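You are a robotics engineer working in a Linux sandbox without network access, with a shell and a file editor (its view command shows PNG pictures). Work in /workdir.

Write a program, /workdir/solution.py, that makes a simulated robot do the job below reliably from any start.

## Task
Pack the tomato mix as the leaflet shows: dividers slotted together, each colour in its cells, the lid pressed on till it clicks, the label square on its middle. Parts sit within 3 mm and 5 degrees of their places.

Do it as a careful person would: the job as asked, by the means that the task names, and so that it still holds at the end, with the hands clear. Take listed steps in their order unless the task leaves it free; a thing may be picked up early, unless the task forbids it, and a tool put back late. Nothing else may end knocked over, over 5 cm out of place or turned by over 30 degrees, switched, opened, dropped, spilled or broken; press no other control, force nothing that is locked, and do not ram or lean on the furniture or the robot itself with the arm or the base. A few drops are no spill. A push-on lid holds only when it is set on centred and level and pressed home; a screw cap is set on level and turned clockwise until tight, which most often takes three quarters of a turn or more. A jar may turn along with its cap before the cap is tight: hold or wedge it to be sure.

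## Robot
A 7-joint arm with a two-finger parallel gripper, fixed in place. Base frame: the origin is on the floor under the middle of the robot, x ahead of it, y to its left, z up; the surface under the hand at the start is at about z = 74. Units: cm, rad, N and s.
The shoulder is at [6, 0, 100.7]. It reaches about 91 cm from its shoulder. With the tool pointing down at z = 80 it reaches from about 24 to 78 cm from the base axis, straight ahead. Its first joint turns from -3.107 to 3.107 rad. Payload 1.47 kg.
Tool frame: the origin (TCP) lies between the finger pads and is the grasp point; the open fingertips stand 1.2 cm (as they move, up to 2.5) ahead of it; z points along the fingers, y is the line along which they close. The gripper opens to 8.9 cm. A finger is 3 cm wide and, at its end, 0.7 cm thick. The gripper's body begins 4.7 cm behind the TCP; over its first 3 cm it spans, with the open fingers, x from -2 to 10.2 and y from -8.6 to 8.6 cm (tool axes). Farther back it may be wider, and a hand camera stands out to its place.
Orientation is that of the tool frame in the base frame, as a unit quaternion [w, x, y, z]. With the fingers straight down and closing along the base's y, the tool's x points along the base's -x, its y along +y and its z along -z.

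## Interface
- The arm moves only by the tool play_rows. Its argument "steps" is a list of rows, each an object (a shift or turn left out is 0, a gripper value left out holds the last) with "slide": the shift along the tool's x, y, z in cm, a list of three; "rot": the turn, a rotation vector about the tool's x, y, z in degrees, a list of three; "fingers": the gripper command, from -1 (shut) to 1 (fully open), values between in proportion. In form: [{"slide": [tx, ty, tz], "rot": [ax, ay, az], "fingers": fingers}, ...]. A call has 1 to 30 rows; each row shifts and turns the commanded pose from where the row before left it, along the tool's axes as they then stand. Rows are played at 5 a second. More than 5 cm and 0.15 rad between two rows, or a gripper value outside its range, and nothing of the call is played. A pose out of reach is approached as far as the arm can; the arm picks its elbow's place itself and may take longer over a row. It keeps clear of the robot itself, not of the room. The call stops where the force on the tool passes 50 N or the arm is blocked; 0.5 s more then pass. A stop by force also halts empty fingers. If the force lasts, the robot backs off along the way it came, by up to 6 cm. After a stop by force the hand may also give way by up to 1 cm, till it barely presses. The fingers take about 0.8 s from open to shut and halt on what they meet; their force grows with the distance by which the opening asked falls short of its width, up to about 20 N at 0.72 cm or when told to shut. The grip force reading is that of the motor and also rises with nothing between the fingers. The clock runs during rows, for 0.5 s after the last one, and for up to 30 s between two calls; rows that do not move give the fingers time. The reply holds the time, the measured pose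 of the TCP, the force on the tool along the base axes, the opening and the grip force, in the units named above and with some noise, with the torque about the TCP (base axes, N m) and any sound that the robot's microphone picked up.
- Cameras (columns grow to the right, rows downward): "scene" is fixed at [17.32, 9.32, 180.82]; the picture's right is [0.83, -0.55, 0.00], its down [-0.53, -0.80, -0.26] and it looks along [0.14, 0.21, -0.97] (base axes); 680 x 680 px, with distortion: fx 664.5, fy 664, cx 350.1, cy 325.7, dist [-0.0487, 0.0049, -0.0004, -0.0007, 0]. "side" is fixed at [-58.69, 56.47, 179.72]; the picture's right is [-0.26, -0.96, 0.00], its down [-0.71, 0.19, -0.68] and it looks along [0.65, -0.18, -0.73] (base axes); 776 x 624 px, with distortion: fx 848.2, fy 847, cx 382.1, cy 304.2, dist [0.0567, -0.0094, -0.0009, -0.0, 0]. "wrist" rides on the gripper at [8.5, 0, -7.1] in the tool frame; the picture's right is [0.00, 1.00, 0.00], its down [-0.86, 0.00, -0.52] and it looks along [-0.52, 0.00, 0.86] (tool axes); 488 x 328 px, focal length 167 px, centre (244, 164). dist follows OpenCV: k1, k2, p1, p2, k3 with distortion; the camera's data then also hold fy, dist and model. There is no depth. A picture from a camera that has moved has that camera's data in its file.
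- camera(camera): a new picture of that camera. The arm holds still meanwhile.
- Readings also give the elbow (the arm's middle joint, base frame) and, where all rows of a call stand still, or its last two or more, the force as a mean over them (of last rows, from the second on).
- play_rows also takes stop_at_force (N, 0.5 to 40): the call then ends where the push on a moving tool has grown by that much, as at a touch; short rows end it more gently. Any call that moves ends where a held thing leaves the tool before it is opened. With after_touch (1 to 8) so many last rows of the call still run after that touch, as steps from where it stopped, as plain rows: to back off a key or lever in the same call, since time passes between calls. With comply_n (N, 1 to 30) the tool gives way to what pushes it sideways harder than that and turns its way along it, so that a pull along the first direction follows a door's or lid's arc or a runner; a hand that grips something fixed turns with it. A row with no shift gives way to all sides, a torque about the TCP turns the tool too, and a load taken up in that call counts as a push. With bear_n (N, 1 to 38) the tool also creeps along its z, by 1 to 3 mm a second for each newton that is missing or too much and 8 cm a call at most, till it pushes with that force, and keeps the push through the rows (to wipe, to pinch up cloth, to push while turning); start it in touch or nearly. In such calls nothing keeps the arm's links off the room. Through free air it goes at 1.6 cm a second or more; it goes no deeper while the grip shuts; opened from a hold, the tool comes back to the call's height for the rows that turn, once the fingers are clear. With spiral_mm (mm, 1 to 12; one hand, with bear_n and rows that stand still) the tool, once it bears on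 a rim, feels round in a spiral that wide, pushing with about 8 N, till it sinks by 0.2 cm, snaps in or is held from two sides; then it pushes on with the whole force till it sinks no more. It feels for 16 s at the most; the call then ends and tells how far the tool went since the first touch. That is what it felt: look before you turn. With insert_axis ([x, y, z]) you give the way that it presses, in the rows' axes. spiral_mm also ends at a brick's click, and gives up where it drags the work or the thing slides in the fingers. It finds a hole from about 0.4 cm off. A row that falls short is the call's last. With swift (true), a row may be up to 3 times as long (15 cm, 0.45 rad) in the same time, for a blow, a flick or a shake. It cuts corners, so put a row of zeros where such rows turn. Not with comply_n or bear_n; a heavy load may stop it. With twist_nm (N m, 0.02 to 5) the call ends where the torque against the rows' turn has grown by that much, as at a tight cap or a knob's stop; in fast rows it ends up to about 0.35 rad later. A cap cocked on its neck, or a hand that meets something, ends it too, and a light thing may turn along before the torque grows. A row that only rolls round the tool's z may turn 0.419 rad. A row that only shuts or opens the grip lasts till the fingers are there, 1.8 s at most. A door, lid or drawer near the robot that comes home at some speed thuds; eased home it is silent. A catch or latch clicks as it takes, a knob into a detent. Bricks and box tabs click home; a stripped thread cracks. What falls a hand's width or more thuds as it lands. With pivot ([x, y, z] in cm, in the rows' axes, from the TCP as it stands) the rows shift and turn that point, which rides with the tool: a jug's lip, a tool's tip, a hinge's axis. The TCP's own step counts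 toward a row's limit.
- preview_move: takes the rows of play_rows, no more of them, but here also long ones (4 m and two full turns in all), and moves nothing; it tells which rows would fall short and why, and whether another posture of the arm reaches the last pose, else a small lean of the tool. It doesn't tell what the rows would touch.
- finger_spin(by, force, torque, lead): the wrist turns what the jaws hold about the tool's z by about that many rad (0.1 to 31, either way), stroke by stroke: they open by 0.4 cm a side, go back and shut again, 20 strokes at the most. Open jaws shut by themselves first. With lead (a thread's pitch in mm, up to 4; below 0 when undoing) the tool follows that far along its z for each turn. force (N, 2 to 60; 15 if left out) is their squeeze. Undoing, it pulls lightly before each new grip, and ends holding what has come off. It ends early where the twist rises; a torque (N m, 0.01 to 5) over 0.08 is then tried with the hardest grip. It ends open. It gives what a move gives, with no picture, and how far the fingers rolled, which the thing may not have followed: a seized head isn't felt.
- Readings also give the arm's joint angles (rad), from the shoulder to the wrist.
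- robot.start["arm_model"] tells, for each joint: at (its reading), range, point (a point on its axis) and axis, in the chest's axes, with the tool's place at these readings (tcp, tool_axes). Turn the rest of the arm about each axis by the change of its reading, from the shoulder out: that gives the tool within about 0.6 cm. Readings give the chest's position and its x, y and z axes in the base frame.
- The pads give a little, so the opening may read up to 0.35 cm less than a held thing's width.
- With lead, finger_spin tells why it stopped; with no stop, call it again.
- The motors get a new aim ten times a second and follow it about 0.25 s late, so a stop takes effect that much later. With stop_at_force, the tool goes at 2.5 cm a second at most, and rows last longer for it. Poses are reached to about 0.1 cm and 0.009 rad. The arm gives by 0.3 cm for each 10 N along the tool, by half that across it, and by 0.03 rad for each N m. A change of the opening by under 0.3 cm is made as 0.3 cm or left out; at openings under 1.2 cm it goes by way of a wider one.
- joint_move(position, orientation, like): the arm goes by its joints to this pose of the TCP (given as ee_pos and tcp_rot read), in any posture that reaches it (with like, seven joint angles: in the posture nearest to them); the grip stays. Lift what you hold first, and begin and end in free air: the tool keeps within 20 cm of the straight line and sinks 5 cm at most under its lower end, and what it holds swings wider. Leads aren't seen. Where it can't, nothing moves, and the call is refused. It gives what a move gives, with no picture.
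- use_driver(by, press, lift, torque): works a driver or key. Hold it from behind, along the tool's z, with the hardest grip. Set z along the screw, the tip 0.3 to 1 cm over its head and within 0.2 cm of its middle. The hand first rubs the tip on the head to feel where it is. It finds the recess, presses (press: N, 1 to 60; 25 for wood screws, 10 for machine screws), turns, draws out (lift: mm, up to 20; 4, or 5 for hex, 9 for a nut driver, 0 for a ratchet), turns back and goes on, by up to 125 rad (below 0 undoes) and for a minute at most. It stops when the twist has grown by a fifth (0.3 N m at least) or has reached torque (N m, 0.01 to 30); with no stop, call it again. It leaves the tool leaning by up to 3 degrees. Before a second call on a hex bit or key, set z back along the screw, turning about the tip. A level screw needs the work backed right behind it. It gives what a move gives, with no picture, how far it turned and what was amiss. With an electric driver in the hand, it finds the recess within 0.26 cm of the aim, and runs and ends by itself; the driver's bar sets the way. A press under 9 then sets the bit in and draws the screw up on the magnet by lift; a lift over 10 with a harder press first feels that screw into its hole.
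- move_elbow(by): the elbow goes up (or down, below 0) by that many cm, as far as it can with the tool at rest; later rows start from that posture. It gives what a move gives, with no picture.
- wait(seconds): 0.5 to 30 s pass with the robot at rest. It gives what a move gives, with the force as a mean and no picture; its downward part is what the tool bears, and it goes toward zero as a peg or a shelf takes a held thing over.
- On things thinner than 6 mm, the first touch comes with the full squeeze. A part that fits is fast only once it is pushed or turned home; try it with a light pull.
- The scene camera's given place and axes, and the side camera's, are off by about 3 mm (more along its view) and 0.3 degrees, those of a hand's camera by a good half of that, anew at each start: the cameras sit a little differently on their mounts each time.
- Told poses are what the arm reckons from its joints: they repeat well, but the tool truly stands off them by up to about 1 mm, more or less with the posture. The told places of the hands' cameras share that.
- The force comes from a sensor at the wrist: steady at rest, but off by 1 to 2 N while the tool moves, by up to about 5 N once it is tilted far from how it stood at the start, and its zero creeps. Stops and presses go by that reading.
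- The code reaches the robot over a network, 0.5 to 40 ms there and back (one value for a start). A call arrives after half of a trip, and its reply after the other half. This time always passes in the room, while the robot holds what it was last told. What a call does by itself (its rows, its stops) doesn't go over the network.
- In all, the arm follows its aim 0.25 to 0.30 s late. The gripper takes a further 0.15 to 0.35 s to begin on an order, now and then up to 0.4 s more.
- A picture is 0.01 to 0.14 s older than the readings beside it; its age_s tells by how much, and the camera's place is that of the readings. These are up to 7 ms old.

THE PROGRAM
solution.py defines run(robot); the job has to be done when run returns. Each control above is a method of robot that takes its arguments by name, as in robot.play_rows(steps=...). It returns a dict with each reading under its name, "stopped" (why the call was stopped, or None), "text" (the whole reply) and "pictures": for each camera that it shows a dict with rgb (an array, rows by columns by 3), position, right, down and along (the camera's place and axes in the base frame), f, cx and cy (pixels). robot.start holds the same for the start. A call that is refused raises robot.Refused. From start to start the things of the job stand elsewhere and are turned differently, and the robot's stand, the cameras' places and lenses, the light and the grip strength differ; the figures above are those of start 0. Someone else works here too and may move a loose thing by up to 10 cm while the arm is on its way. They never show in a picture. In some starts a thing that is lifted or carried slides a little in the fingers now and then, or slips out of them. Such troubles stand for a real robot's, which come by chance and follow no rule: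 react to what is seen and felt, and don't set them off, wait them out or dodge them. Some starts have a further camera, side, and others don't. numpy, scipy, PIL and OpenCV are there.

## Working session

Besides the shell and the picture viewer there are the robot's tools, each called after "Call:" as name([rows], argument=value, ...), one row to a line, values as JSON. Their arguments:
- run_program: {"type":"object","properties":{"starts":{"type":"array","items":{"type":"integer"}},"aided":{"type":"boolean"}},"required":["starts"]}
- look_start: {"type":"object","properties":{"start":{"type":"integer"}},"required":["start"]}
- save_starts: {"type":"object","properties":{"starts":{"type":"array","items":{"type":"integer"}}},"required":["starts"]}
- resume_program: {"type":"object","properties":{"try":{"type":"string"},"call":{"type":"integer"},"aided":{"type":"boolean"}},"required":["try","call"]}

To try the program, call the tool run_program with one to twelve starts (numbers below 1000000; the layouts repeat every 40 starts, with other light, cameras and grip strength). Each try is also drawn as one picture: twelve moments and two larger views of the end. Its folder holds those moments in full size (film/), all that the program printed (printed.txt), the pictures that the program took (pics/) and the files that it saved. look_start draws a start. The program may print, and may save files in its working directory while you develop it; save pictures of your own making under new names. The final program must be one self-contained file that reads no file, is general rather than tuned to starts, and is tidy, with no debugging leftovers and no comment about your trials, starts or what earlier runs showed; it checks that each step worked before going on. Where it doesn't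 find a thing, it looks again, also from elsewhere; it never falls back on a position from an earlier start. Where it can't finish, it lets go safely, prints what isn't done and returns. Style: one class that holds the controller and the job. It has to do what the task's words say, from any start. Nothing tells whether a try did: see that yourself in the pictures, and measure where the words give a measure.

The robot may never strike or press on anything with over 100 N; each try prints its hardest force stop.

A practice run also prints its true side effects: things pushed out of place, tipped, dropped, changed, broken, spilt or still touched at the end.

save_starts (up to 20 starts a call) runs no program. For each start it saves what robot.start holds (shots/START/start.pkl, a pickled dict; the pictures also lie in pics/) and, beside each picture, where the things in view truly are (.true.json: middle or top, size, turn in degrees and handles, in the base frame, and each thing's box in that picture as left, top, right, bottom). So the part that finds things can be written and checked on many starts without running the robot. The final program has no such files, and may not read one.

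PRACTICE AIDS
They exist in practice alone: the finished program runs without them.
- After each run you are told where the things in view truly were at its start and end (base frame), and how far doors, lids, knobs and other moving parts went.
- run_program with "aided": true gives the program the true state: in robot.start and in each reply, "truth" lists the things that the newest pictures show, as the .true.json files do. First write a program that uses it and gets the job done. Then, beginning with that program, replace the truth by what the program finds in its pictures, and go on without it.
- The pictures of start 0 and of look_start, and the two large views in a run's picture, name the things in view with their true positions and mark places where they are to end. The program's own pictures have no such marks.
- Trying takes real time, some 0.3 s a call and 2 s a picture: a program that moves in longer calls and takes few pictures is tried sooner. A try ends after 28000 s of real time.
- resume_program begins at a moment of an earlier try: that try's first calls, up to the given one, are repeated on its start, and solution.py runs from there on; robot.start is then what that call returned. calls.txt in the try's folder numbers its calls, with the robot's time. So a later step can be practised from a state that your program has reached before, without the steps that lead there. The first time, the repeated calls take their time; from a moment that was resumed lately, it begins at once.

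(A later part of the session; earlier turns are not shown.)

```bash
cd /workdir && cat src/a_head.py && cat src/b_motion.py
```

```text
"""Packs the tomato mix: dividers, tomatoes, lid and label. Units: cm, rad, N."""
from functools import partial
from itertools import product
from types import SimpleNamespace

import cv2
import numpy as np
from scipy.optimize import minimize
from scipy.spatial.transform import Rotation

UP = np.array([0.0, 0.0, 1.0])
QUARTER = np.pi / 2

# The robot.
OPEN = 8.9                   # widest opening of the jaws
TIP = 2.48                   # from the TCP to the ends of the shut fingers
TIP_HALF = 1.2               # half the width of a fingertip
MAST = np.array([-10.3, 17.0])

# Heights of the table and of what stands on it.
TABLE = 74.0
RIM = TABLE + 4.6            # the punnet's rim
RACKED = TABLE + 3.6         # top edge of a divider in the rack
SEATED = TABLE + 4.0         # top edge of a divider in the punnet
IN_TRAY = TABLE + 2.0        # middle of a tomato in the tray
IN_CELL = TABLE + 2.6        # middle of a tomato in its cell
CLOSED = TABLE + 6.0         # top of the lid once it has clicked
DISPENSED = TABLE + 7.05     # the label on its dispenser
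CLEAR = TABLE + 12.0         # the TCP travels at least this high

# Sizes of the parts.
PUNNET = (19.8, 10.0, 4.0)
LID = (20.5, 10.8, 2.1)
SKIRT = 0.35                 # height of the lid's outer wall
BOSS = 5.2                   # width of the lid's raised middle
LONG, SHORT, DIVIDER_HEIGHT = 19.0, 9.3, 3.0
PITCH = 4.8                  # from cell to cell
TOMATO = 1.7                 # radius
LABEL = 6.0                  # length
HINGE = 0.7                  # from the label's middle to where its held part bends
DOTS = 1.12                  # from the label's middle to its row of dots

# The leaflet's plan as the robot sees it: the front row and the back row, from left to right.
PLAN = (('red', 'yellow', 'green', 'orange'), ('green', 'orange', 'red', 'yellow'))


def unit(heading):
    return np.array([np.cos(heading), np.sin(heading), 0.0])


def heading_of(vector):
    return np.arctan2(vector[1], vector[0])


def wrap(angle, period=2 * np.pi):
    return (angle + period / 2) % period - period / 2


def turn(vector):
    return cv2.Rodrigues(np.asarray(vector, float))[0]


def turn_of(matrix):
    return Rotation.from_matrix(matrix).as_rotvec()


def at_height(point, z):
    return np.array([point[0], point[1], z], float)


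def apart(a, b):
    """The level distance between two points."""
    return np.hypot(a[0] - b[0], a[1] - b[1])


def corners(xs, ys, zs):
    return np.array(list(product(xs, ys, zs)), float)


def hand(heading, lean=(0.0, 0.0)):
    """Tool axes: fingers down, camera toward heading, then tipped toward the level vector lean."""
    x = unit(heading)
    return turn([lean[1], -lean[0], 0]) @ np.column_stack([x, np.cross(-UP, x), -UP])


def unhand(R):
    """The heading and lean from which hand() makes these tool axes."""
    level = np.hypot(R[0, 2], R[1, 2])
    lean = R[:2, 2] * np.arctan2(level, -R[2, 2]) / max(level, 1e-9)
    return heading_of(turn([-lean[1], lean[0], 0]) @ R[:, 0]), lean


def sideways(heading, pitch):
    """Tool axes: fingers toward heading and dipped by pitch, one above the other."""
    return hand(heading + QUARTER, unit(heading) * (QUARTER - pitch))


class Packer:
    """The controller and the job. A step that goes wrong raises RuntimeError and is tried again."""

    def __init__(self, robot):
        self.robot = robot
        start = robot.start
        self.sounds = ''
        self.read(start)
        self.aim = (self.p, self.R)

        model, chest = start['arm_model'], np.array(start['chest position'])
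        self.rest = np.array(model['at'])
        self.limits = np.array(model['range']) + [0.1, -0.1]
        self.joint_points = np.array(model['point']) + chest
        self.joint_axes = np.array(model['axis']) / np.linalg.norm(model['axis'], axis=1)[:, None]
        self.rest_pose = (np.array(model['tcp']) + chest,
                          Rotation.from_matrix(np.transpose(model['tool_axes'])).as_matrix())
        self.shoulder = self.joint_points[1]

        wrist, scene = start['pictures']['wrist'], start['pictures']['scene']
        self.mount = self.R.T @ (wrist['position'] - self.p)
        self.mount_axes = np.array([wrist['right'], wrist['down'], wrist['along']]) @ self.R
        self.mount_error = np.zeros(6)
        eye, sight = np.array(scene['position']), np.array(scene['along'])
        self.centre = eye + sight * (TABLE - eye[2]) / sight[2]
        self.gains = {}          # each camera's white balance
        self.overview = None     # the last picture of the whole table
        self.punnet = None       # (x, y, heading) of the punnet's rim
        self.grip = None         # the tool's pose in the frame of the held part
        self.taken_at = None     # the tool's pose when it took that part
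        self.lid_rest = None     # the lid's place and heading while it rests loose on the punnet

    # ---------------------------------------------------------------- the arm's geometry

    def forward(self, q):
        """The tool's place and axes, and the joints' points and axes, at joint angles q."""
        R, t, points, axes = np.eye(3), np.zeros(3), [], []
        for point, axis, angle in zip(self.joint_points, self.joint_axes, q - self.rest):
            points.append(R @ point + t)
            axes.append(R @ axis)
            step = turn(axis * angle)
            t, R = t + R @ (point - step @ point), R @ step
        return R @ self.rest_pose[0] + t, R @ self.rest_pose[1], np.array(points), np.array(axes)

    def inverse(self, p, R, seed=None):
        """Joint angles near seed (elbow up if left out) that reach the pose, or None."""
        if seed is None:
            seed = [self.azimuth(p), 0.3, 0, 1.5, 0, 1.2, wrap(self.azimuth(p) - unhand(R)[0])]
        q = np.array(seed, float)
        for k in range(80):
            now, axes_now, points, axes = self.forward(q)
            miss = np.r_[(p - now) / 30, cv2.Rodrigues(R @ axes_now.T)[0].ravel()]
            jacobian = np.vstack([np.cross(axes, now - points).T / 30, axes.T])
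            solver = jacobian.T @ np.linalg.inv(jacobian @ jacobian.T + 1e-3 * np.eye(6))
            change = solver @ miss
            if k < 50:
                change += (np.eye(7) - solver @ jacobian)[:, 2] * (seed[2] - q[2]) / 2
            size = np.abs(change).max()
            q = np.clip(q + change * 0.3 / max(size, 0.3), *self.limits.T)
            if size < 1e-4:
                break
        return q if np.linalg.norm(miss) < 2e-3 else None

    def azimuth(self, point):
        return heading_of(point - self.shoulder)

    def easy(self, point, heading):
        """Of heading and its opposite, the one that twists the wrist less at point."""
        return self.azimuth(point) + wrap(heading - self.azimuth(point), np.pi)

    def reaches(self, p, R, margin=0.8):
        return self.inverse(p + margin * unit(self.azimuth(p)), R) is not None

    def pointing_at(self, point, back, heading, way=None):
        """The most upright pose in reach that has point on the tool's axis, back cm ahead of the TCP.
        Where the tool has to lean, it leans toward way, or else away from the robot."""
        way = unit(self.azimuth(point) if way is None else way)
        for lean in np.radians([0, 5, 10, 15, 20, 30, 40, 50]):
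            R = hand(heading, way * lean)
            p = point - R[:, 2] * back
            if self.reaches(p + UP * 4, R):
                return p, R
        raise RuntimeError('it is out of reach')

    @staticmethod
    def tip(width):
        """How far the fingertips stand ahead of the TCP at an opening."""
        return np.interp(width, [3.6, 4.5, 5.3, 6.7, OPEN], [TIP, 2.37, 2.28, 1.97, 1.28])

    # ---------------------------------------------------------------- moving

    def read(self, reply):
        """Keeps a reply's readings and tells whether its move ended at a touch."""
        self.p = np.array(reply['ee_pos'], float)
        self.R = Rotation.from_quat(np.roll(reply['tcp_rot'], -1)).as_matrix()
        self.q = np.array(reply['joint angles'])
        self.opening = reply['opening']
        self.sounds += str(reply.get('heard') or '')
        stopped = reply.get('stopped')
        if not stopped or 'changed by as much' in stopped:
            return bool(stopped)
        self.aim = (self.p, self.R)
        if 'left the tool' in stopped:
            self.grip = None
            raise RuntimeError('it slipped out of the fingers')
        raise RuntimeError(f'the arm stopped: {stopped}')

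    def line(self, start, end, step):
        """Poses from start to end, a row apart. Wide turns go the way that spares the wrist."""
        (p0, R0), (p1, R1) = start, end
        twist = turn_of(R0.T @ R1)
        if np.linalg.norm(twist) < 1.0:
            n = int(max(np.linalg.norm(p1 - p0) / step, np.linalg.norm(twist) / min(0.14, step / 10))) + 1
            return [(p0 + (p1 - p0) * t, R0 @ turn(twist * t)) for t in np.arange(1, n + 1) / n]
        (h0, lean0), (h1, lean1) = unhand(R0), unhand(R1)
        a0 = self.azimuth(p0)
        a1 = a0 + wrap(self.azimuth(p1) - a0)
        h0, h1 = a0 + wrap(h0 - a0), a1 + wrap(h1 - a1)
        n = int(max(np.linalg.norm(p1 - p0) / step, np.hypot(h1 - h0, apart(lean1, lean0)) / 0.13)) + 1
        return [(p0 + (p1 - p0) * t, hand(h0 + (h1 - h0) * t, lean0 + (lean1 - lean0) * t))
                for t in np.arange(1, n + 1) / n]

    def go(self, *way, step=4.0, width=None, touch=None):
        """Moves through points or poses, step cm a row at most.
        With touch (N), tells whether a contact ended the move."""
        poses = [self.aim]
        for goal in way:
            poses += self.line(poses[-1], goal if isinstance(goal, tuple) else (goal, poses[-1][1]), step)
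        rows = [{'slide': (Ra.T @ (pb - pa)).tolist(), 'rot': np.degrees(turn_of(Ra.T @ Rb)).tolist()}
                for (pa, Ra), (pb, Rb) in zip(poses, poses[1:])]
        if width is not None:
            rows[0]['fingers'] = self.fingers(width)
        guard = {'stop_at_force': touch} if touch else {}
        for k in range(0, len(rows), 30):
            if self.read(self.robot.play_rows(steps=rows[k:k + 30], **guard)):
                start, course = poses[0][0], poses[-1][0] - poses[0][0]
                self.aim = (start + course * ((self.p - start) @ course) / (course @ course), poses[-1][1])
                return True
        self.aim = poses[-1]
        if not touch and np.linalg.norm(self.p - self.aim[0]) > 1.5:
            self.aim = (self.p, self.R)
            raise RuntimeError('the arm fell short of its aim')
        return False

    def rise(self, by, **how):
        self.go(self.aim[0] + UP * by, **how)

    def lower(self, z, force=4.0, step=0.2):
        """Lowers the TCP to z, or till it is stopped twice at one height; tells whether it was."""
        last = np.inf
        for _ in range(8):
            if self.aim[0][2] < z + 0.05 or not self.go(at_height(self.aim[0], z), step=step, touch=force):
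                return False
            if last - self.p[2] < 0.12:
                break
            last = self.p[2]
        return True

    def travel(self, p, R, height=CLEAR, **how):
        """Up, across at no less than height, and down to the pose."""
        way = [at_height(self.aim[0], height)] if self.aim[0][2] < height - 0.1 else []
        if p[2] < height - 0.1:
            way.append((at_height(p, height), R))
        self.go(*way, (p, R), **how)

    def swing(self, p, R, q=None):
        """Goes to a pose by the joints, well above everything on the table."""
        if self.aim[0][2] < CLEAR + 4:
            self.go(at_height(self.aim[0], CLEAR + 4.5) - 2 * unit(self.azimuth(self.aim[0])))
        q = self.inverse(p, R) if q is None else q
        if q is None:
            raise RuntimeError('it is out of reach')
        try:
            self.by_joints(p, R, q)
        except self.robot.Refused:
            between = self.shoulder + 55 * unit(self.azimuth(p)), hand(self.azimuth(p) + QUARTER)
            self.by_joints(*between, self.inverse(*between))
            self.by_joints(p, R, q)

    def by_joints(self, p, R, q):
        quaternion = np.roll(Rotation.from_matrix(R).as_quat(), 1)
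        self.read(self.robot.joint_move(position=p.tolist(), orientation=quaternion.tolist(), like=q.tolist()))
        self.aim = (p, R)

    @staticmethod
    def fingers(width):
        return float(np.clip(2 * width / OPEN - 1, -1, 1))

    def jaws(self, width):
        self.read(self.robot.play_rows(steps=[{'fingers': self.fingers(width)}]))
        return self.opening

    # ---------------------------------------------------------------- holding a part

    def hold(self, place, heading):
        """Notes that the held part is now at place with that heading."""
        back = turn(-UP * heading)
        self.grip = (back @ (self.aim[0] - place), back @ self.aim[1])

    def held(self):
        """The held part's place and heading."""
        spin = self.aim[1] @ self.grip[1].T
        return self.aim[0] - spin @ self.grip[0], heading_of(spin[:, 0])

    def carrying(self, place, heading):
        """The tool's pose that puts the held part at place with that heading."""
        spin = turn(UP * heading)
        return place + spin @ self.grip[0], spin @ self.grip[1]

    def pinch(self, p, R, width, squeeze, holds):
        """Comes down on a part with the jaws at width and closes them to squeeze.
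        They must then read an opening within the range holds."""
        self.go((p + UP * 3.5, R), width=width)
        self.jaws(width)
        if self.lower(p[2], step=0.5) and self.p[2] > p[2] + 0.4:
            raise RuntimeError('the fingers met something on the way down')
        if not holds[0] < self.jaws(squeeze) < holds[1]:
            self.jaws(width)
            raise RuntimeError('the fingers missed it')
        self.taken_at = (p, R, width)

    def release(self, width):
        self.grip = None
        self.jaws(width)

    def let_go(self):
        """Sets what is held back where it was taken, and leaves the hand clear and open."""
        if self.grip is not None:
            p, R, width = self.taken_at
            self.travel(p + UP * 4, R, step=2.0)
            self.lower(p[2], step=0.4)
            self.release(width)
        self.go(at_height(self.aim[0], max(self.aim[0][2], CLEAR)))
        self.jaws(OPEN)
```

```bash
cd /workdir && cat src/c_eyes.py
```

```text
    # ---------------------------------------------------------------- pictures

    def prepare(self, shot, camera, width):
        """A picture in units of the table's brightness, with its corrected camera."""
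        origin = np.array(shot['position'], float)
        axes = np.array([shot['right'], shot['down'], shot['along']], float)
        pic = SimpleNamespace(
            rgb=shot['rgb'].astype(np.float32), origin=origin, axes=axes,
            focal=np.array([shot['f'], shot.get('fy', shot['f'])]),
            middle=np.array([shot['cx'], shot['cy']]), dist=shot.get('dist'),
            free=np.ones(shot['rgb'].shape[:2], np.uint8))
        if camera == 'wrist':
            pic.R = axes.T @ self.mount_axes
            pic.p = origin - pic.R @ self.mount
            pic.origin = origin + pic.R @ self.mount_error[:3]
            pic.axes = axes @ pic.R @ turn(-self.mount_error[3:]) @ pic.R.T
            self.mask_fingers(pic, width)
        if camera not in self.gains:
            self.gains[camera] = self.table_colour(pic)
        pic.rgb /= self.gains[camera]
        return pic

    def blank(self, pic, vertices):
        """Takes a convex body out of the picture's plain view."""
        cv2.fillConvexPoly(pic.free, cv2.convexHull(np.int32(np.round(self.project(pic, vertices)))), 0)

    def mask_fingers(self, pic, width):
        tip, half = self.tip(width), width / 2
        parts = [corners((-1.3, 1.3), (half - 0.1, half + 0.8), (tip - 2.2, tip + 0.1)),
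                 corners((-1.5, 1.5), (half - 0.1, half + 1.4), (tip - 4.6, tip - 1.9)),
                 np.r_[corners((-1.9, 1.9), (half - 0.1, half + 1.9), (tip - 3.9,)),
                       corners((-1.9, 1.9), (0.4, half + 5.5), (-5.5,))]]
        for part, side in product(parts, (1, -1)):
            self.blank(pic, pic.p + (part * [1, side, 1]) @ pic.R.T)
        pic.free[int(self.project(pic, pic.p + pic.R @ [3.0, 0, -4.7])[0, 1]):] = 0

    def table_colour(self, pic):
        """The bare table, which is a slightly bluish grey, sets the white balance."""
        rgb, seen = self.ortho(pic, at_height(self.centre, TABLE), 0.0, (30, 30), 0.5)
        pixels = rgb[seen]
        level = pixels.mean(1)
        low, high = np.percentile(level, (15, 45))
        return np.float32(np.median(pixels[(level >= low) & (level <= high)], 0) / [0.95, 1.0, 1.04])

    @staticmethod
    def project(pic, points):
        local = (np.reshape(points, (-1, 3)) - pic.origin) @ pic.axes.T
        xy = local[:, :2] / np.maximum(local[:, 2:], 0.1)
        if pic.dist is not None:
            k1, k2, p1, p2, k3 = pic.dist
            x, y = np.clip(xy, -1.5, 1.5).T
            rr = x * x + y * y
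            radial = 1 + rr * (k1 + rr * (k2 + rr * k3))
            xy = np.column_stack([x * radial + 2 * p1 * x * y + p2 * (rr + 2 * x * x),
                                  y * radial + 2 * p2 * x * y + p1 * (rr + 2 * y * y)])
        return xy * pic.focal + pic.middle

    @staticmethod
    def sample(pic, uv):
        """Colours at a grid of pixel places, and which of them are in plain view."""
        uv = np.float32(uv)
        return (cv2.remap(pic.rgb, uv, None, cv2.INTER_LINEAR, borderMode=cv2.BORDER_REPLICATE),
                cv2.remap(pic.free, uv, None, cv2.INTER_NEAREST) > 0)

    def ortho(self, pic, centre, heading, half, res):
        """The level plane round centre as seen from above; its columns run along heading."""
        u, v = (np.arange(-round(h / res), round(h / res) + 1) * res for h in half)
        points = centre + u[None, :, None] * unit(heading) + v[:, None, None] * unit(heading + QUARTER)
        return self.sample(pic, self.project(pic, points).reshape(len(v), len(u), 2))

    def sweep(self, pic, centre, radius, margin, res, headings, features, score):
        """The best (score, place, heading) of a pattern within radius of centre."""
        layers = np.float32(features(*self.ortho(pic, centre, 0.0, (radius + margin,) * 2, res)))
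        n = len(layers) // 2
        rows, cols = np.mgrid[-n:n + 1, -n:n + 1]
        outside = np.hypot(rows, cols) * res > radius
        best = (-np.inf, centre, 0.0)
        for heading in headings:
            matrix = cv2.getRotationMatrix2D((n, n), np.degrees(heading), 1)
            turned = cv2.warpAffine(layers, matrix, (2 * n + 1,) * 2)

            def box(layer, du, dv, u=0.0, v=0.0):
                size = tuple(2 * int(d / res / 2) + 1 for d in (du, dv))
                return np.roll(cv2.blur(layer, size), (-round(v / res), -round(u / res)), (0, 1))

            scores = score(turned, box)
            scores[outside] = -np.inf
            i, j = np.unravel_index(np.argmax(scores), scores.shape)
            if scores[i, j] > best[0]:
                shift = (j - n) * unit(heading) + (i - n) * unit(heading + QUARTER)
                best = (scores[i, j], centre + shift * res, heading)
        return best

    def fit_outline(self, pics, shape, x, spread, channel, contrast, use=None):
        """Fits the outline of the convex body shape(x, pic) to the edges at which channel rises
        toward its inside. Returns x and the share of the outline that was found."""
        start = x = np.array(x, float)
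        spread = np.array(spread, float)
        share = 0.0
        for reach in (6, 3, 2):
            marks = [self.edge_marks(pic, shape(x, pic), channel, reach, use) for pic in pics]
            weight = np.concatenate([np.clip(m.strength / contrast, 0, 1) ** 2 for m in marks])
            if len(weight) < 8:
                return x, 0.0

            def misses(x):
                return np.concatenate([
                    np.sum((self.project(pic, m.mix @ shape(x, pic)) - m.found) * m.normal, 1)
                    for pic, m in zip(pics, marks)])

            for scale in (reach / 2, reach / 3, reach / 4, reach / 4):
                miss = misses(x)
                slope = np.column_stack([(misses(x + d) - miss) / 0.01 for d in np.diag(spread * 0.01)])
                w = weight / (1 + (miss / scale) ** 2) ** 2
                step = np.linalg.solve(slope.T @ (slope * w[:, None]) + np.eye(len(x)),
                                       slope.T @ (w * miss) + (x - start) / spread)
                x = x - step * spread
            share = np.mean((np.abs(misses(x)) < 1.0) & (weight > 0.25))
        return x, share

    def edge_marks(self, pic, vertices, channel, reach, use):
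        """Points along a convex body's outline, each with the nearest edge across it."""
        uv = self.project(pic, vertices)
        hull = cv2.convexHull(np.float32(uv), returnPoints=False).ravel()
        mix, normal = [np.zeros((0, len(uv)))], [np.zeros((0, 2))]
        for a, b in zip(hull, np.roll(hull, -1)):
            along = uv[b] - uv[a]
            length = np.linalg.norm(along)
            if length < 1 or (use is not None and not (use[a] and use[b])):
                continue
            count = int(np.clip(length / 3, 1, 80))
            t = (np.arange(count) + 0.5) / count
            mix.append(np.outer(1 - t, np.eye(len(uv))[a]) + np.outer(t, np.eye(len(uv))[b]))
            across = np.array([-along[1], along[0]]) / length
            normal.append(np.tile(across * np.sign(across @ (uv.mean(0) - uv[a])), (count, 1)))
        mix, normal = np.concatenate(mix), np.concatenate(normal)
        if not len(mix):
            return SimpleNamespace(mix=mix, normal=normal, found=normal, strength=np.zeros(0))
        steps = np.arange(-reach - 1.5, reach + 1.6, 0.5)
        points = self.project(pic, mix @ vertices)
        grid = points[:, None] + normal[:, None] * steps[:, None]
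        views = [self.sample(pic, grid + k * normal[:, None, ::-1] * [1, -1]) for k in (-1, 0, 1)]
        profile = channel(np.mean([rgb for rgb, _ in views], 0))
        rise, steps = profile[:, 4:] - profile[:, :-4], steps[2:-2]
        k = 1 + np.argmax((rise * np.exp(-0.5 * (steps / reach) ** 2))[:, 1:-1], 1)
        before, peak, after = (rise[np.arange(len(k)), k + d] for d in (-1, 0, 1))
        fine = np.clip((after - before) / np.maximum(2 * (2 * peak - before - after), 1e-6), -1, 1)
        found = points + normal * (steps[k] + 0.5 * fine)[:, None]
        seen = views[1][1].all(1)
        return SimpleNamespace(mix=mix[seen], normal=normal[seen], found=found[seen], strength=peak[seen])

    # ---------------------------------------------------------------- finding the parts

    @staticmethod
    def blue(rgb):
        return rgb[..., 2] - rgb[..., 0]

    @staticmethod
    def tint(rgb):
        """Red against blue whatever the shade: above 0 for card, below 0 for the punnet."""
        return (rgb[..., 0] - rgb[..., 2]) / (rgb[..., 0] + rgb[..., 2] + 0.1)

    @staticmethod
    def placed(vertices, x, z):
        return vertices @ turn(UP * x[2]).T + [x[0], x[1], z]

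    def spot_punnet(self, pic, near, radius):
        def features(rgb, seen):
            return np.dstack([(self.tint(rgb) < -0.2) & seen, (rgb.min(2) > 1.3) & seen])

        def score(layers, box):
            blue, white = cv2.split(layers)
            ring = (box(white, 24, 14) * 336 - box(white, 20, 10) * 200) / 136
            return 2 * box(blue, 20, 10) - box(blue, 24, 14) * 1.68 + 0.5 * box(blue, 18, 8) + 0.5 * ring

        value, place, heading = self.sweep(pic, at_height(near, RIM - 1.5), radius, 13, 0.4,
                                           np.radians(np.arange(0, 180, 5)), features, score)
        return (at_height(place, RIM), heading) if value > 0.8 else None

    def fit_punnet(self, pics, guess, calibrate=False):
        """The rim's (x, y, heading); with calibrate also the wrist camera's error on its mount."""
        body = corners((-PUNNET[0] / 2, PUNNET[0] / 2), (-PUNNET[1] / 2, PUNNET[1] / 2), (0, -PUNNET[2]))

        def shape(x, pic):
            vertices = self.placed(body, x, RIM)
            if calibrate:
                local = (vertices - pic.origin) @ pic.R - x[3:6]
                vertices = pic.origin + local @ turn(x[6:]) @ pic.R.T
            return vertices

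        extra = ([0.17] * 3 + [0.003] * 3) * calibrate
        return self.fit_outline(pics, shape, [*guess] + [0] * len(extra), [1, 1, 0.1] + extra,
                                self.blue, 0.3, body[:, 2] == 0)

    def spot_divider(self, pic, near, radius, length, z, headings=None):
        """Place and heading of the bright top edge of a divider of that length at height z."""
        def features(rgb, seen):
            card = (rgb[..., 1] > 0.55 * rgb[..., 0]) & (self.tint(rgb) < 0.45)
            return np.clip(-self.blue(rgb), 0, 0.6) * np.where(card, 1, 0.3) * seen

        def score(warm, box):
            thirds = [box(warm, length / 3, 0.3, u=k * length / 3) for k in (-1, 0, 1)]
            flanks = np.maximum(box(warm, length, 0.5, v=1.6), box(warm, length, 0.5, v=-1.6))
            beside = (box(warm, length, 0.2, v=0.6) + box(warm, length, 0.2, v=-0.6)) / 2
            beyond = sum(box(warm, 2, 0.3, u=k * (length / 2 + 1.2)) for k in (-1, 1))
            return (np.mean(thirds, 0) + np.min(thirds, 0)) / 2 - 0.6 * (flanks + beyond) - 0.3 * beside

        if headings is None:
            headings = np.radians(np.arange(0, 180, 2.5 if length == LONG else 4))
        value, place, heading = self.sweep(pic, at_height(near, z), radius, length / 2 + 2.5,
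                                           0.15 if radius < 15 else 0.2, headings, features, score)
        return (place, heading) if value > 0.12 else None

    def fit_divider(self, pic, place, heading, length):
        """The exact middle and heading of a divider's top edge, seen from straight above it."""
        res = 0.04
        for half in (0.6, 0.35):
            rgb, seen = self.ortho(pic, place, heading, (length / 2 + 1.2, half), res)
            warm = np.clip(-self.blue(rgb), 0, None)
            v, u = ((np.arange(n) - n // 2) * res for n in warm.shape)
            ridge = np.clip(warm - 0.5 * warm.max(0), 0, None) + 1e-6
            good = (np.abs(u) < length / 2 - 0.6) & seen[np.abs(v) < 0.2].all(0) & (warm.max(0) > 0.25)
            if good.sum() * res < 0.7 * length:
                return None
            slope, offset = np.polyfit(u[good], (v @ ridge / ridge.sum(0))[good], 1)
            place, heading = place + offset * unit(heading + QUARTER), heading + slope
        way = unit(heading) * np.sign(unit(heading) @ pic.R[:, 0])
        end = self.card_end(pic, place, way, length / 2, 1.2)
        return None if end is None else (place + way * (end - length / 2), heading)

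    def card_end(self, pic, start, way, expected, reach):
        """How far from start along way the line of a divider ends in the picture."""
        s = expected + np.arange(-reach - 0.5, reach + 0.5, 0.02)
        side = np.cross(way, UP)
        points = start + s[None, :, None] * way + np.linspace(-0.25, 0.25, 11)[:, None, None] * side
        rgb, seen = self.sample(pic, self.project(pic, points).reshape(11, -1, 2))
        tint = np.clip(self.tint(cv2.blur(rgb, (1, 3))).max(0), 0, 0.25)
        drop = np.convolve(tint, np.r_[-np.ones(12), np.ones(12)] / 12, 'same')
        drop[:25] = drop[-25:] = 0
        k = int(np.argmax(drop))
        if drop[k] < 0.08 or not seen[5, k - 10:k + 10].all():
            return None
        near = np.clip(drop[k - 12:k + 13] - 0.6 * drop[k], 0, None)
        return float(s[k - 12:k + 13] @ near / near.sum()) - 0.04

    @staticmethod
    def colour_of(rgb):
        red, green, blue = rgb
        hue = (green - blue) / max(red - blue, 0.05)
        return 'red' if hue < 0.16 else 'orange' if hue < 0.58 else 'yellow' if hue < 1.12 else 'green'

    def spot_tomatoes(self, pic, near, radius, z):
        """(place, colour) of each round, vivid thing of a tomato's size."""
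        res = 0.15
        rgb, seen = self.ortho(pic, at_height(near, z), 0.0, (radius + 3,) * 2, res)
        top = rgb[..., :2].max(2)
        vivid = np.uint8((top - rgb[..., 2] > 0.45 * top) & (top - rgb[..., 2] > 0.4) & seen)
        outlines = cv2.findContours(vivid, cv2.RETR_EXTERNAL, cv2.CHAIN_APPROX_SIMPLE)[0]
        depth = cv2.distanceTransform(cv2.drawContours(vivid.copy(), outlines, -1, 1, -1), cv2.DIST_L2, 5) * res
        rows, cols = (np.mgrid[:len(top), :len(top)] - len(top) // 2) * res
        found = []
        while depth.max() > 1.2:
            k = np.unravel_index(np.argmax(cv2.blur(depth, (5, 5))), depth.shape)
            distance = np.hypot(rows - rows[k], cols - cols[k])
            core = (depth > depth[k] - 0.5) & (distance < 2)
            if depth[k] < 2.1 and vivid[(distance > 2.5) & (distance < 3)].mean() < 0.4:
                place = at_height(near, z) + [cols[core].mean(), rows[core].mean(), 0]
                found.append((place, self.colour_of(np.median(rgb[(distance < 1.1) & (vivid > 0)], 0))))
            depth[distance < max(2.4, depth[k] + 1)] = 0
        return found

    def fit_tomato(self, pic, place, axes=None):
        """A tomato's exact middle: in a level plane, or along the given pair of directions."""
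        axes = np.eye(3)[:2] if axes is None else np.array(axes)
        angles = np.arange(36) * np.pi / 18

        def shape(x, pic):
            middle = place + x[:2] @ axes
            sight = middle - pic.origin
            a = np.cross(sight, pic.axes[0])
            b = np.cross(sight, a)
            ring = np.outer(np.cos(angles), a / np.linalg.norm(a)) + np.outer(np.sin(angles), b / np.linalg.norm(b))
            return middle + ring * x[2] / np.sqrt(1 - x[2] ** 2 / (sight @ sight))

        def vivid(rgb):
            top = rgb[..., :2].max(-1)
            return (top - rgb[..., 2]) / (top + 0.6)

        x, share = self.fit_outline([pic], shape, [0, 0, TOMATO], [1, 1, 0.1], vivid, 0.12)
        return place + x[:2] @ axes if share > 0.5 else None

    def spot_lid(self, pic, near, radius, z, headings):
        """The clear lid shows as a rectangle a little brighter than the table round it."""
        def features(rgb, seen):
            level = np.log(np.clip(cv2.GaussianBlur(rgb.mean(2), (0, 0), 0.7), 0.3, 1.9))
            plain = seen & (np.abs(self.tint(cv2.blur(rgb, (3, 3)))) < 0.11)
            return np.dstack([level, plain, plain & (np.abs(level) < 0.35)])

        def score(layers, box):
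            level, plain, table = cv2.split(layers)
            sides = []
            for axis, sign in product((0, 1), (1, -1)):
                def moved(layer, cm):
                    return np.roll(layer, -sign * round(cm / res), 1 - axis)
                step = np.clip(moved(level, -0.45) - moved(level, 0.45), -0.1, 0.15) / 0.15
                step *= moved(table, 0.9) * moved(plain, -0.6)
                size = (0.3, LID[1]) if axis == 0 else (LID[0], 0.3)
                sides.append(moved(box(step, *size), LID[axis] / 2))
            inside = box(np.float32(level > 0.55), 13, 5)
            return (np.mean(sides, 0) + np.sort(sides, 0)[:2].mean(0)) / 2 - 0.5 * inside

        res = 0.25
        value, place, heading = self.sweep(pic, at_height(near, z + 0.4), radius, 13, res, headings, features, score)
        return (at_height(place, z), heading) if value > 0.45 else None

    def fit_lid(self, pic, place, heading, squeeze=1.0, least=0.6):
        """The exact middle of the lid's lower edge, which is level, and its heading.
        In the jaws the thin lid narrows to the share squeeze of its width."""
        body = corners((-LID[0] / 2, LID[0] / 2), squeeze * np.array([-LID[1], LID[1]]) / 2, (0, SKIRT))
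        x, share = self.fit_outline(
            [pic], lambda x, _: self.placed(body, x, place[2]), [*place[:2], heading], [1, 1, 0.1],
            lambda rgb: np.log(np.clip(rgb.mean(-1), 0.3, 1.45)), 0.1)
        return (at_height(x, place[2]), x[2]) if share > least else None

    @staticmethod
    def label_print(res):
        """The label's dotted blue band and the white next to it, with the band's middle at v = 0."""
        v, u = np.mgrid[-round(1.0 / res):round(1.0 / res) + 1, -round(2.9 / res):round(2.9 / res) + 1] * res
        rgb = np.zeros(u.shape + (3,), np.float32) + np.float32([0.7, 1.1, 1.7])
        rgb[v > 0.82] = 2.6
        dots = (2.5, 0.6, 0.6), (2.8, 2.3, 0.6), (2.8, 1.4, 0.6), (1.6, 2.2, 0.7)
        for k, colour in enumerate(dots):
            rgb[np.hypot(u - 1.32 * (k - 1.5), v) < 0.55] = colour
        return cv2.GaussianBlur(rgb, (0, 0), max(0.08 / res, 0.6))

    def spot_label(self, pic, near, radius, z, headings):
        """The label's middle and the heading of its long side, by the row of coloured dots."""
        res = 0.2
        pattern = self.label_print(res)

        def score(rgb, _):
            rows, cols = (n // 2 for n in pattern.shape[:2])
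            return np.pad(cv2.matchTemplate(rgb, pattern, cv2.TM_CCOEFF_NORMED), ((rows,), (cols,)))

        value, dots, heading = self.sweep(pic, at_height(near, z), radius + 1.2, 3.5, res, headings,
                                          lambda rgb, seen: rgb * seen[..., None], score)
        return (dots + DOTS * unit(heading + QUARTER), heading) if value > 0.6 else None

    def fit_bent_label(self, pic):
        """How far to the right of and behind its place the label's far strip lies on the lid, or None."""
        strip = corners((-LABEL / 2, LABEL / 2), (HINGE, 3 * HINGE), (0.03,))
        x, share = self.fit_outline([pic], lambda x, _: self.placed(strip + [*x, 0], self.punnet, CLOSED),
                                    [0, 0], [0.5, 0.3], lambda rgb: rgb.min(-1), 0.3, [1, 1, 0, 1])
        return x if share > 0.6 else None

    def fit_label(self, pic, place, heading):
        """The label's exact middle and heading: where its print matches the picture best."""
        res = 0.05
        pattern = self.label_print(res)
        half = [(n // 2) * res for n in pattern.shape[1::-1]]

        def misfit(x):
            angle = heading + x[2] / 3
            rgb, seen = self.ortho(pic, place + [x[0], x[1], 0] - DOTS * unit(angle + QUARTER), angle, half, res)
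            if seen.mean() < 0.3:
                return 1.0
            a, b = (c[seen] - c[seen].mean(0) for c in (rgb, pattern))
            return -np.sum(a * b) / np.sqrt(np.sum(a * a) * np.sum(b * b) + 1e-9)

        simplex = np.r_[np.zeros((1, 3)), 0.12 * np.eye(3)]
        best = minimize(misfit, np.zeros(3), method='Nelder-Mead',
                        options={'initial_simplex': simplex, 'xatol': 0.004, 'fatol': 1e-4})
        return (place + [best.x[0], best.x[1], 0], heading + best.x[2] / 3) if best.fun < -0.75 else None
```

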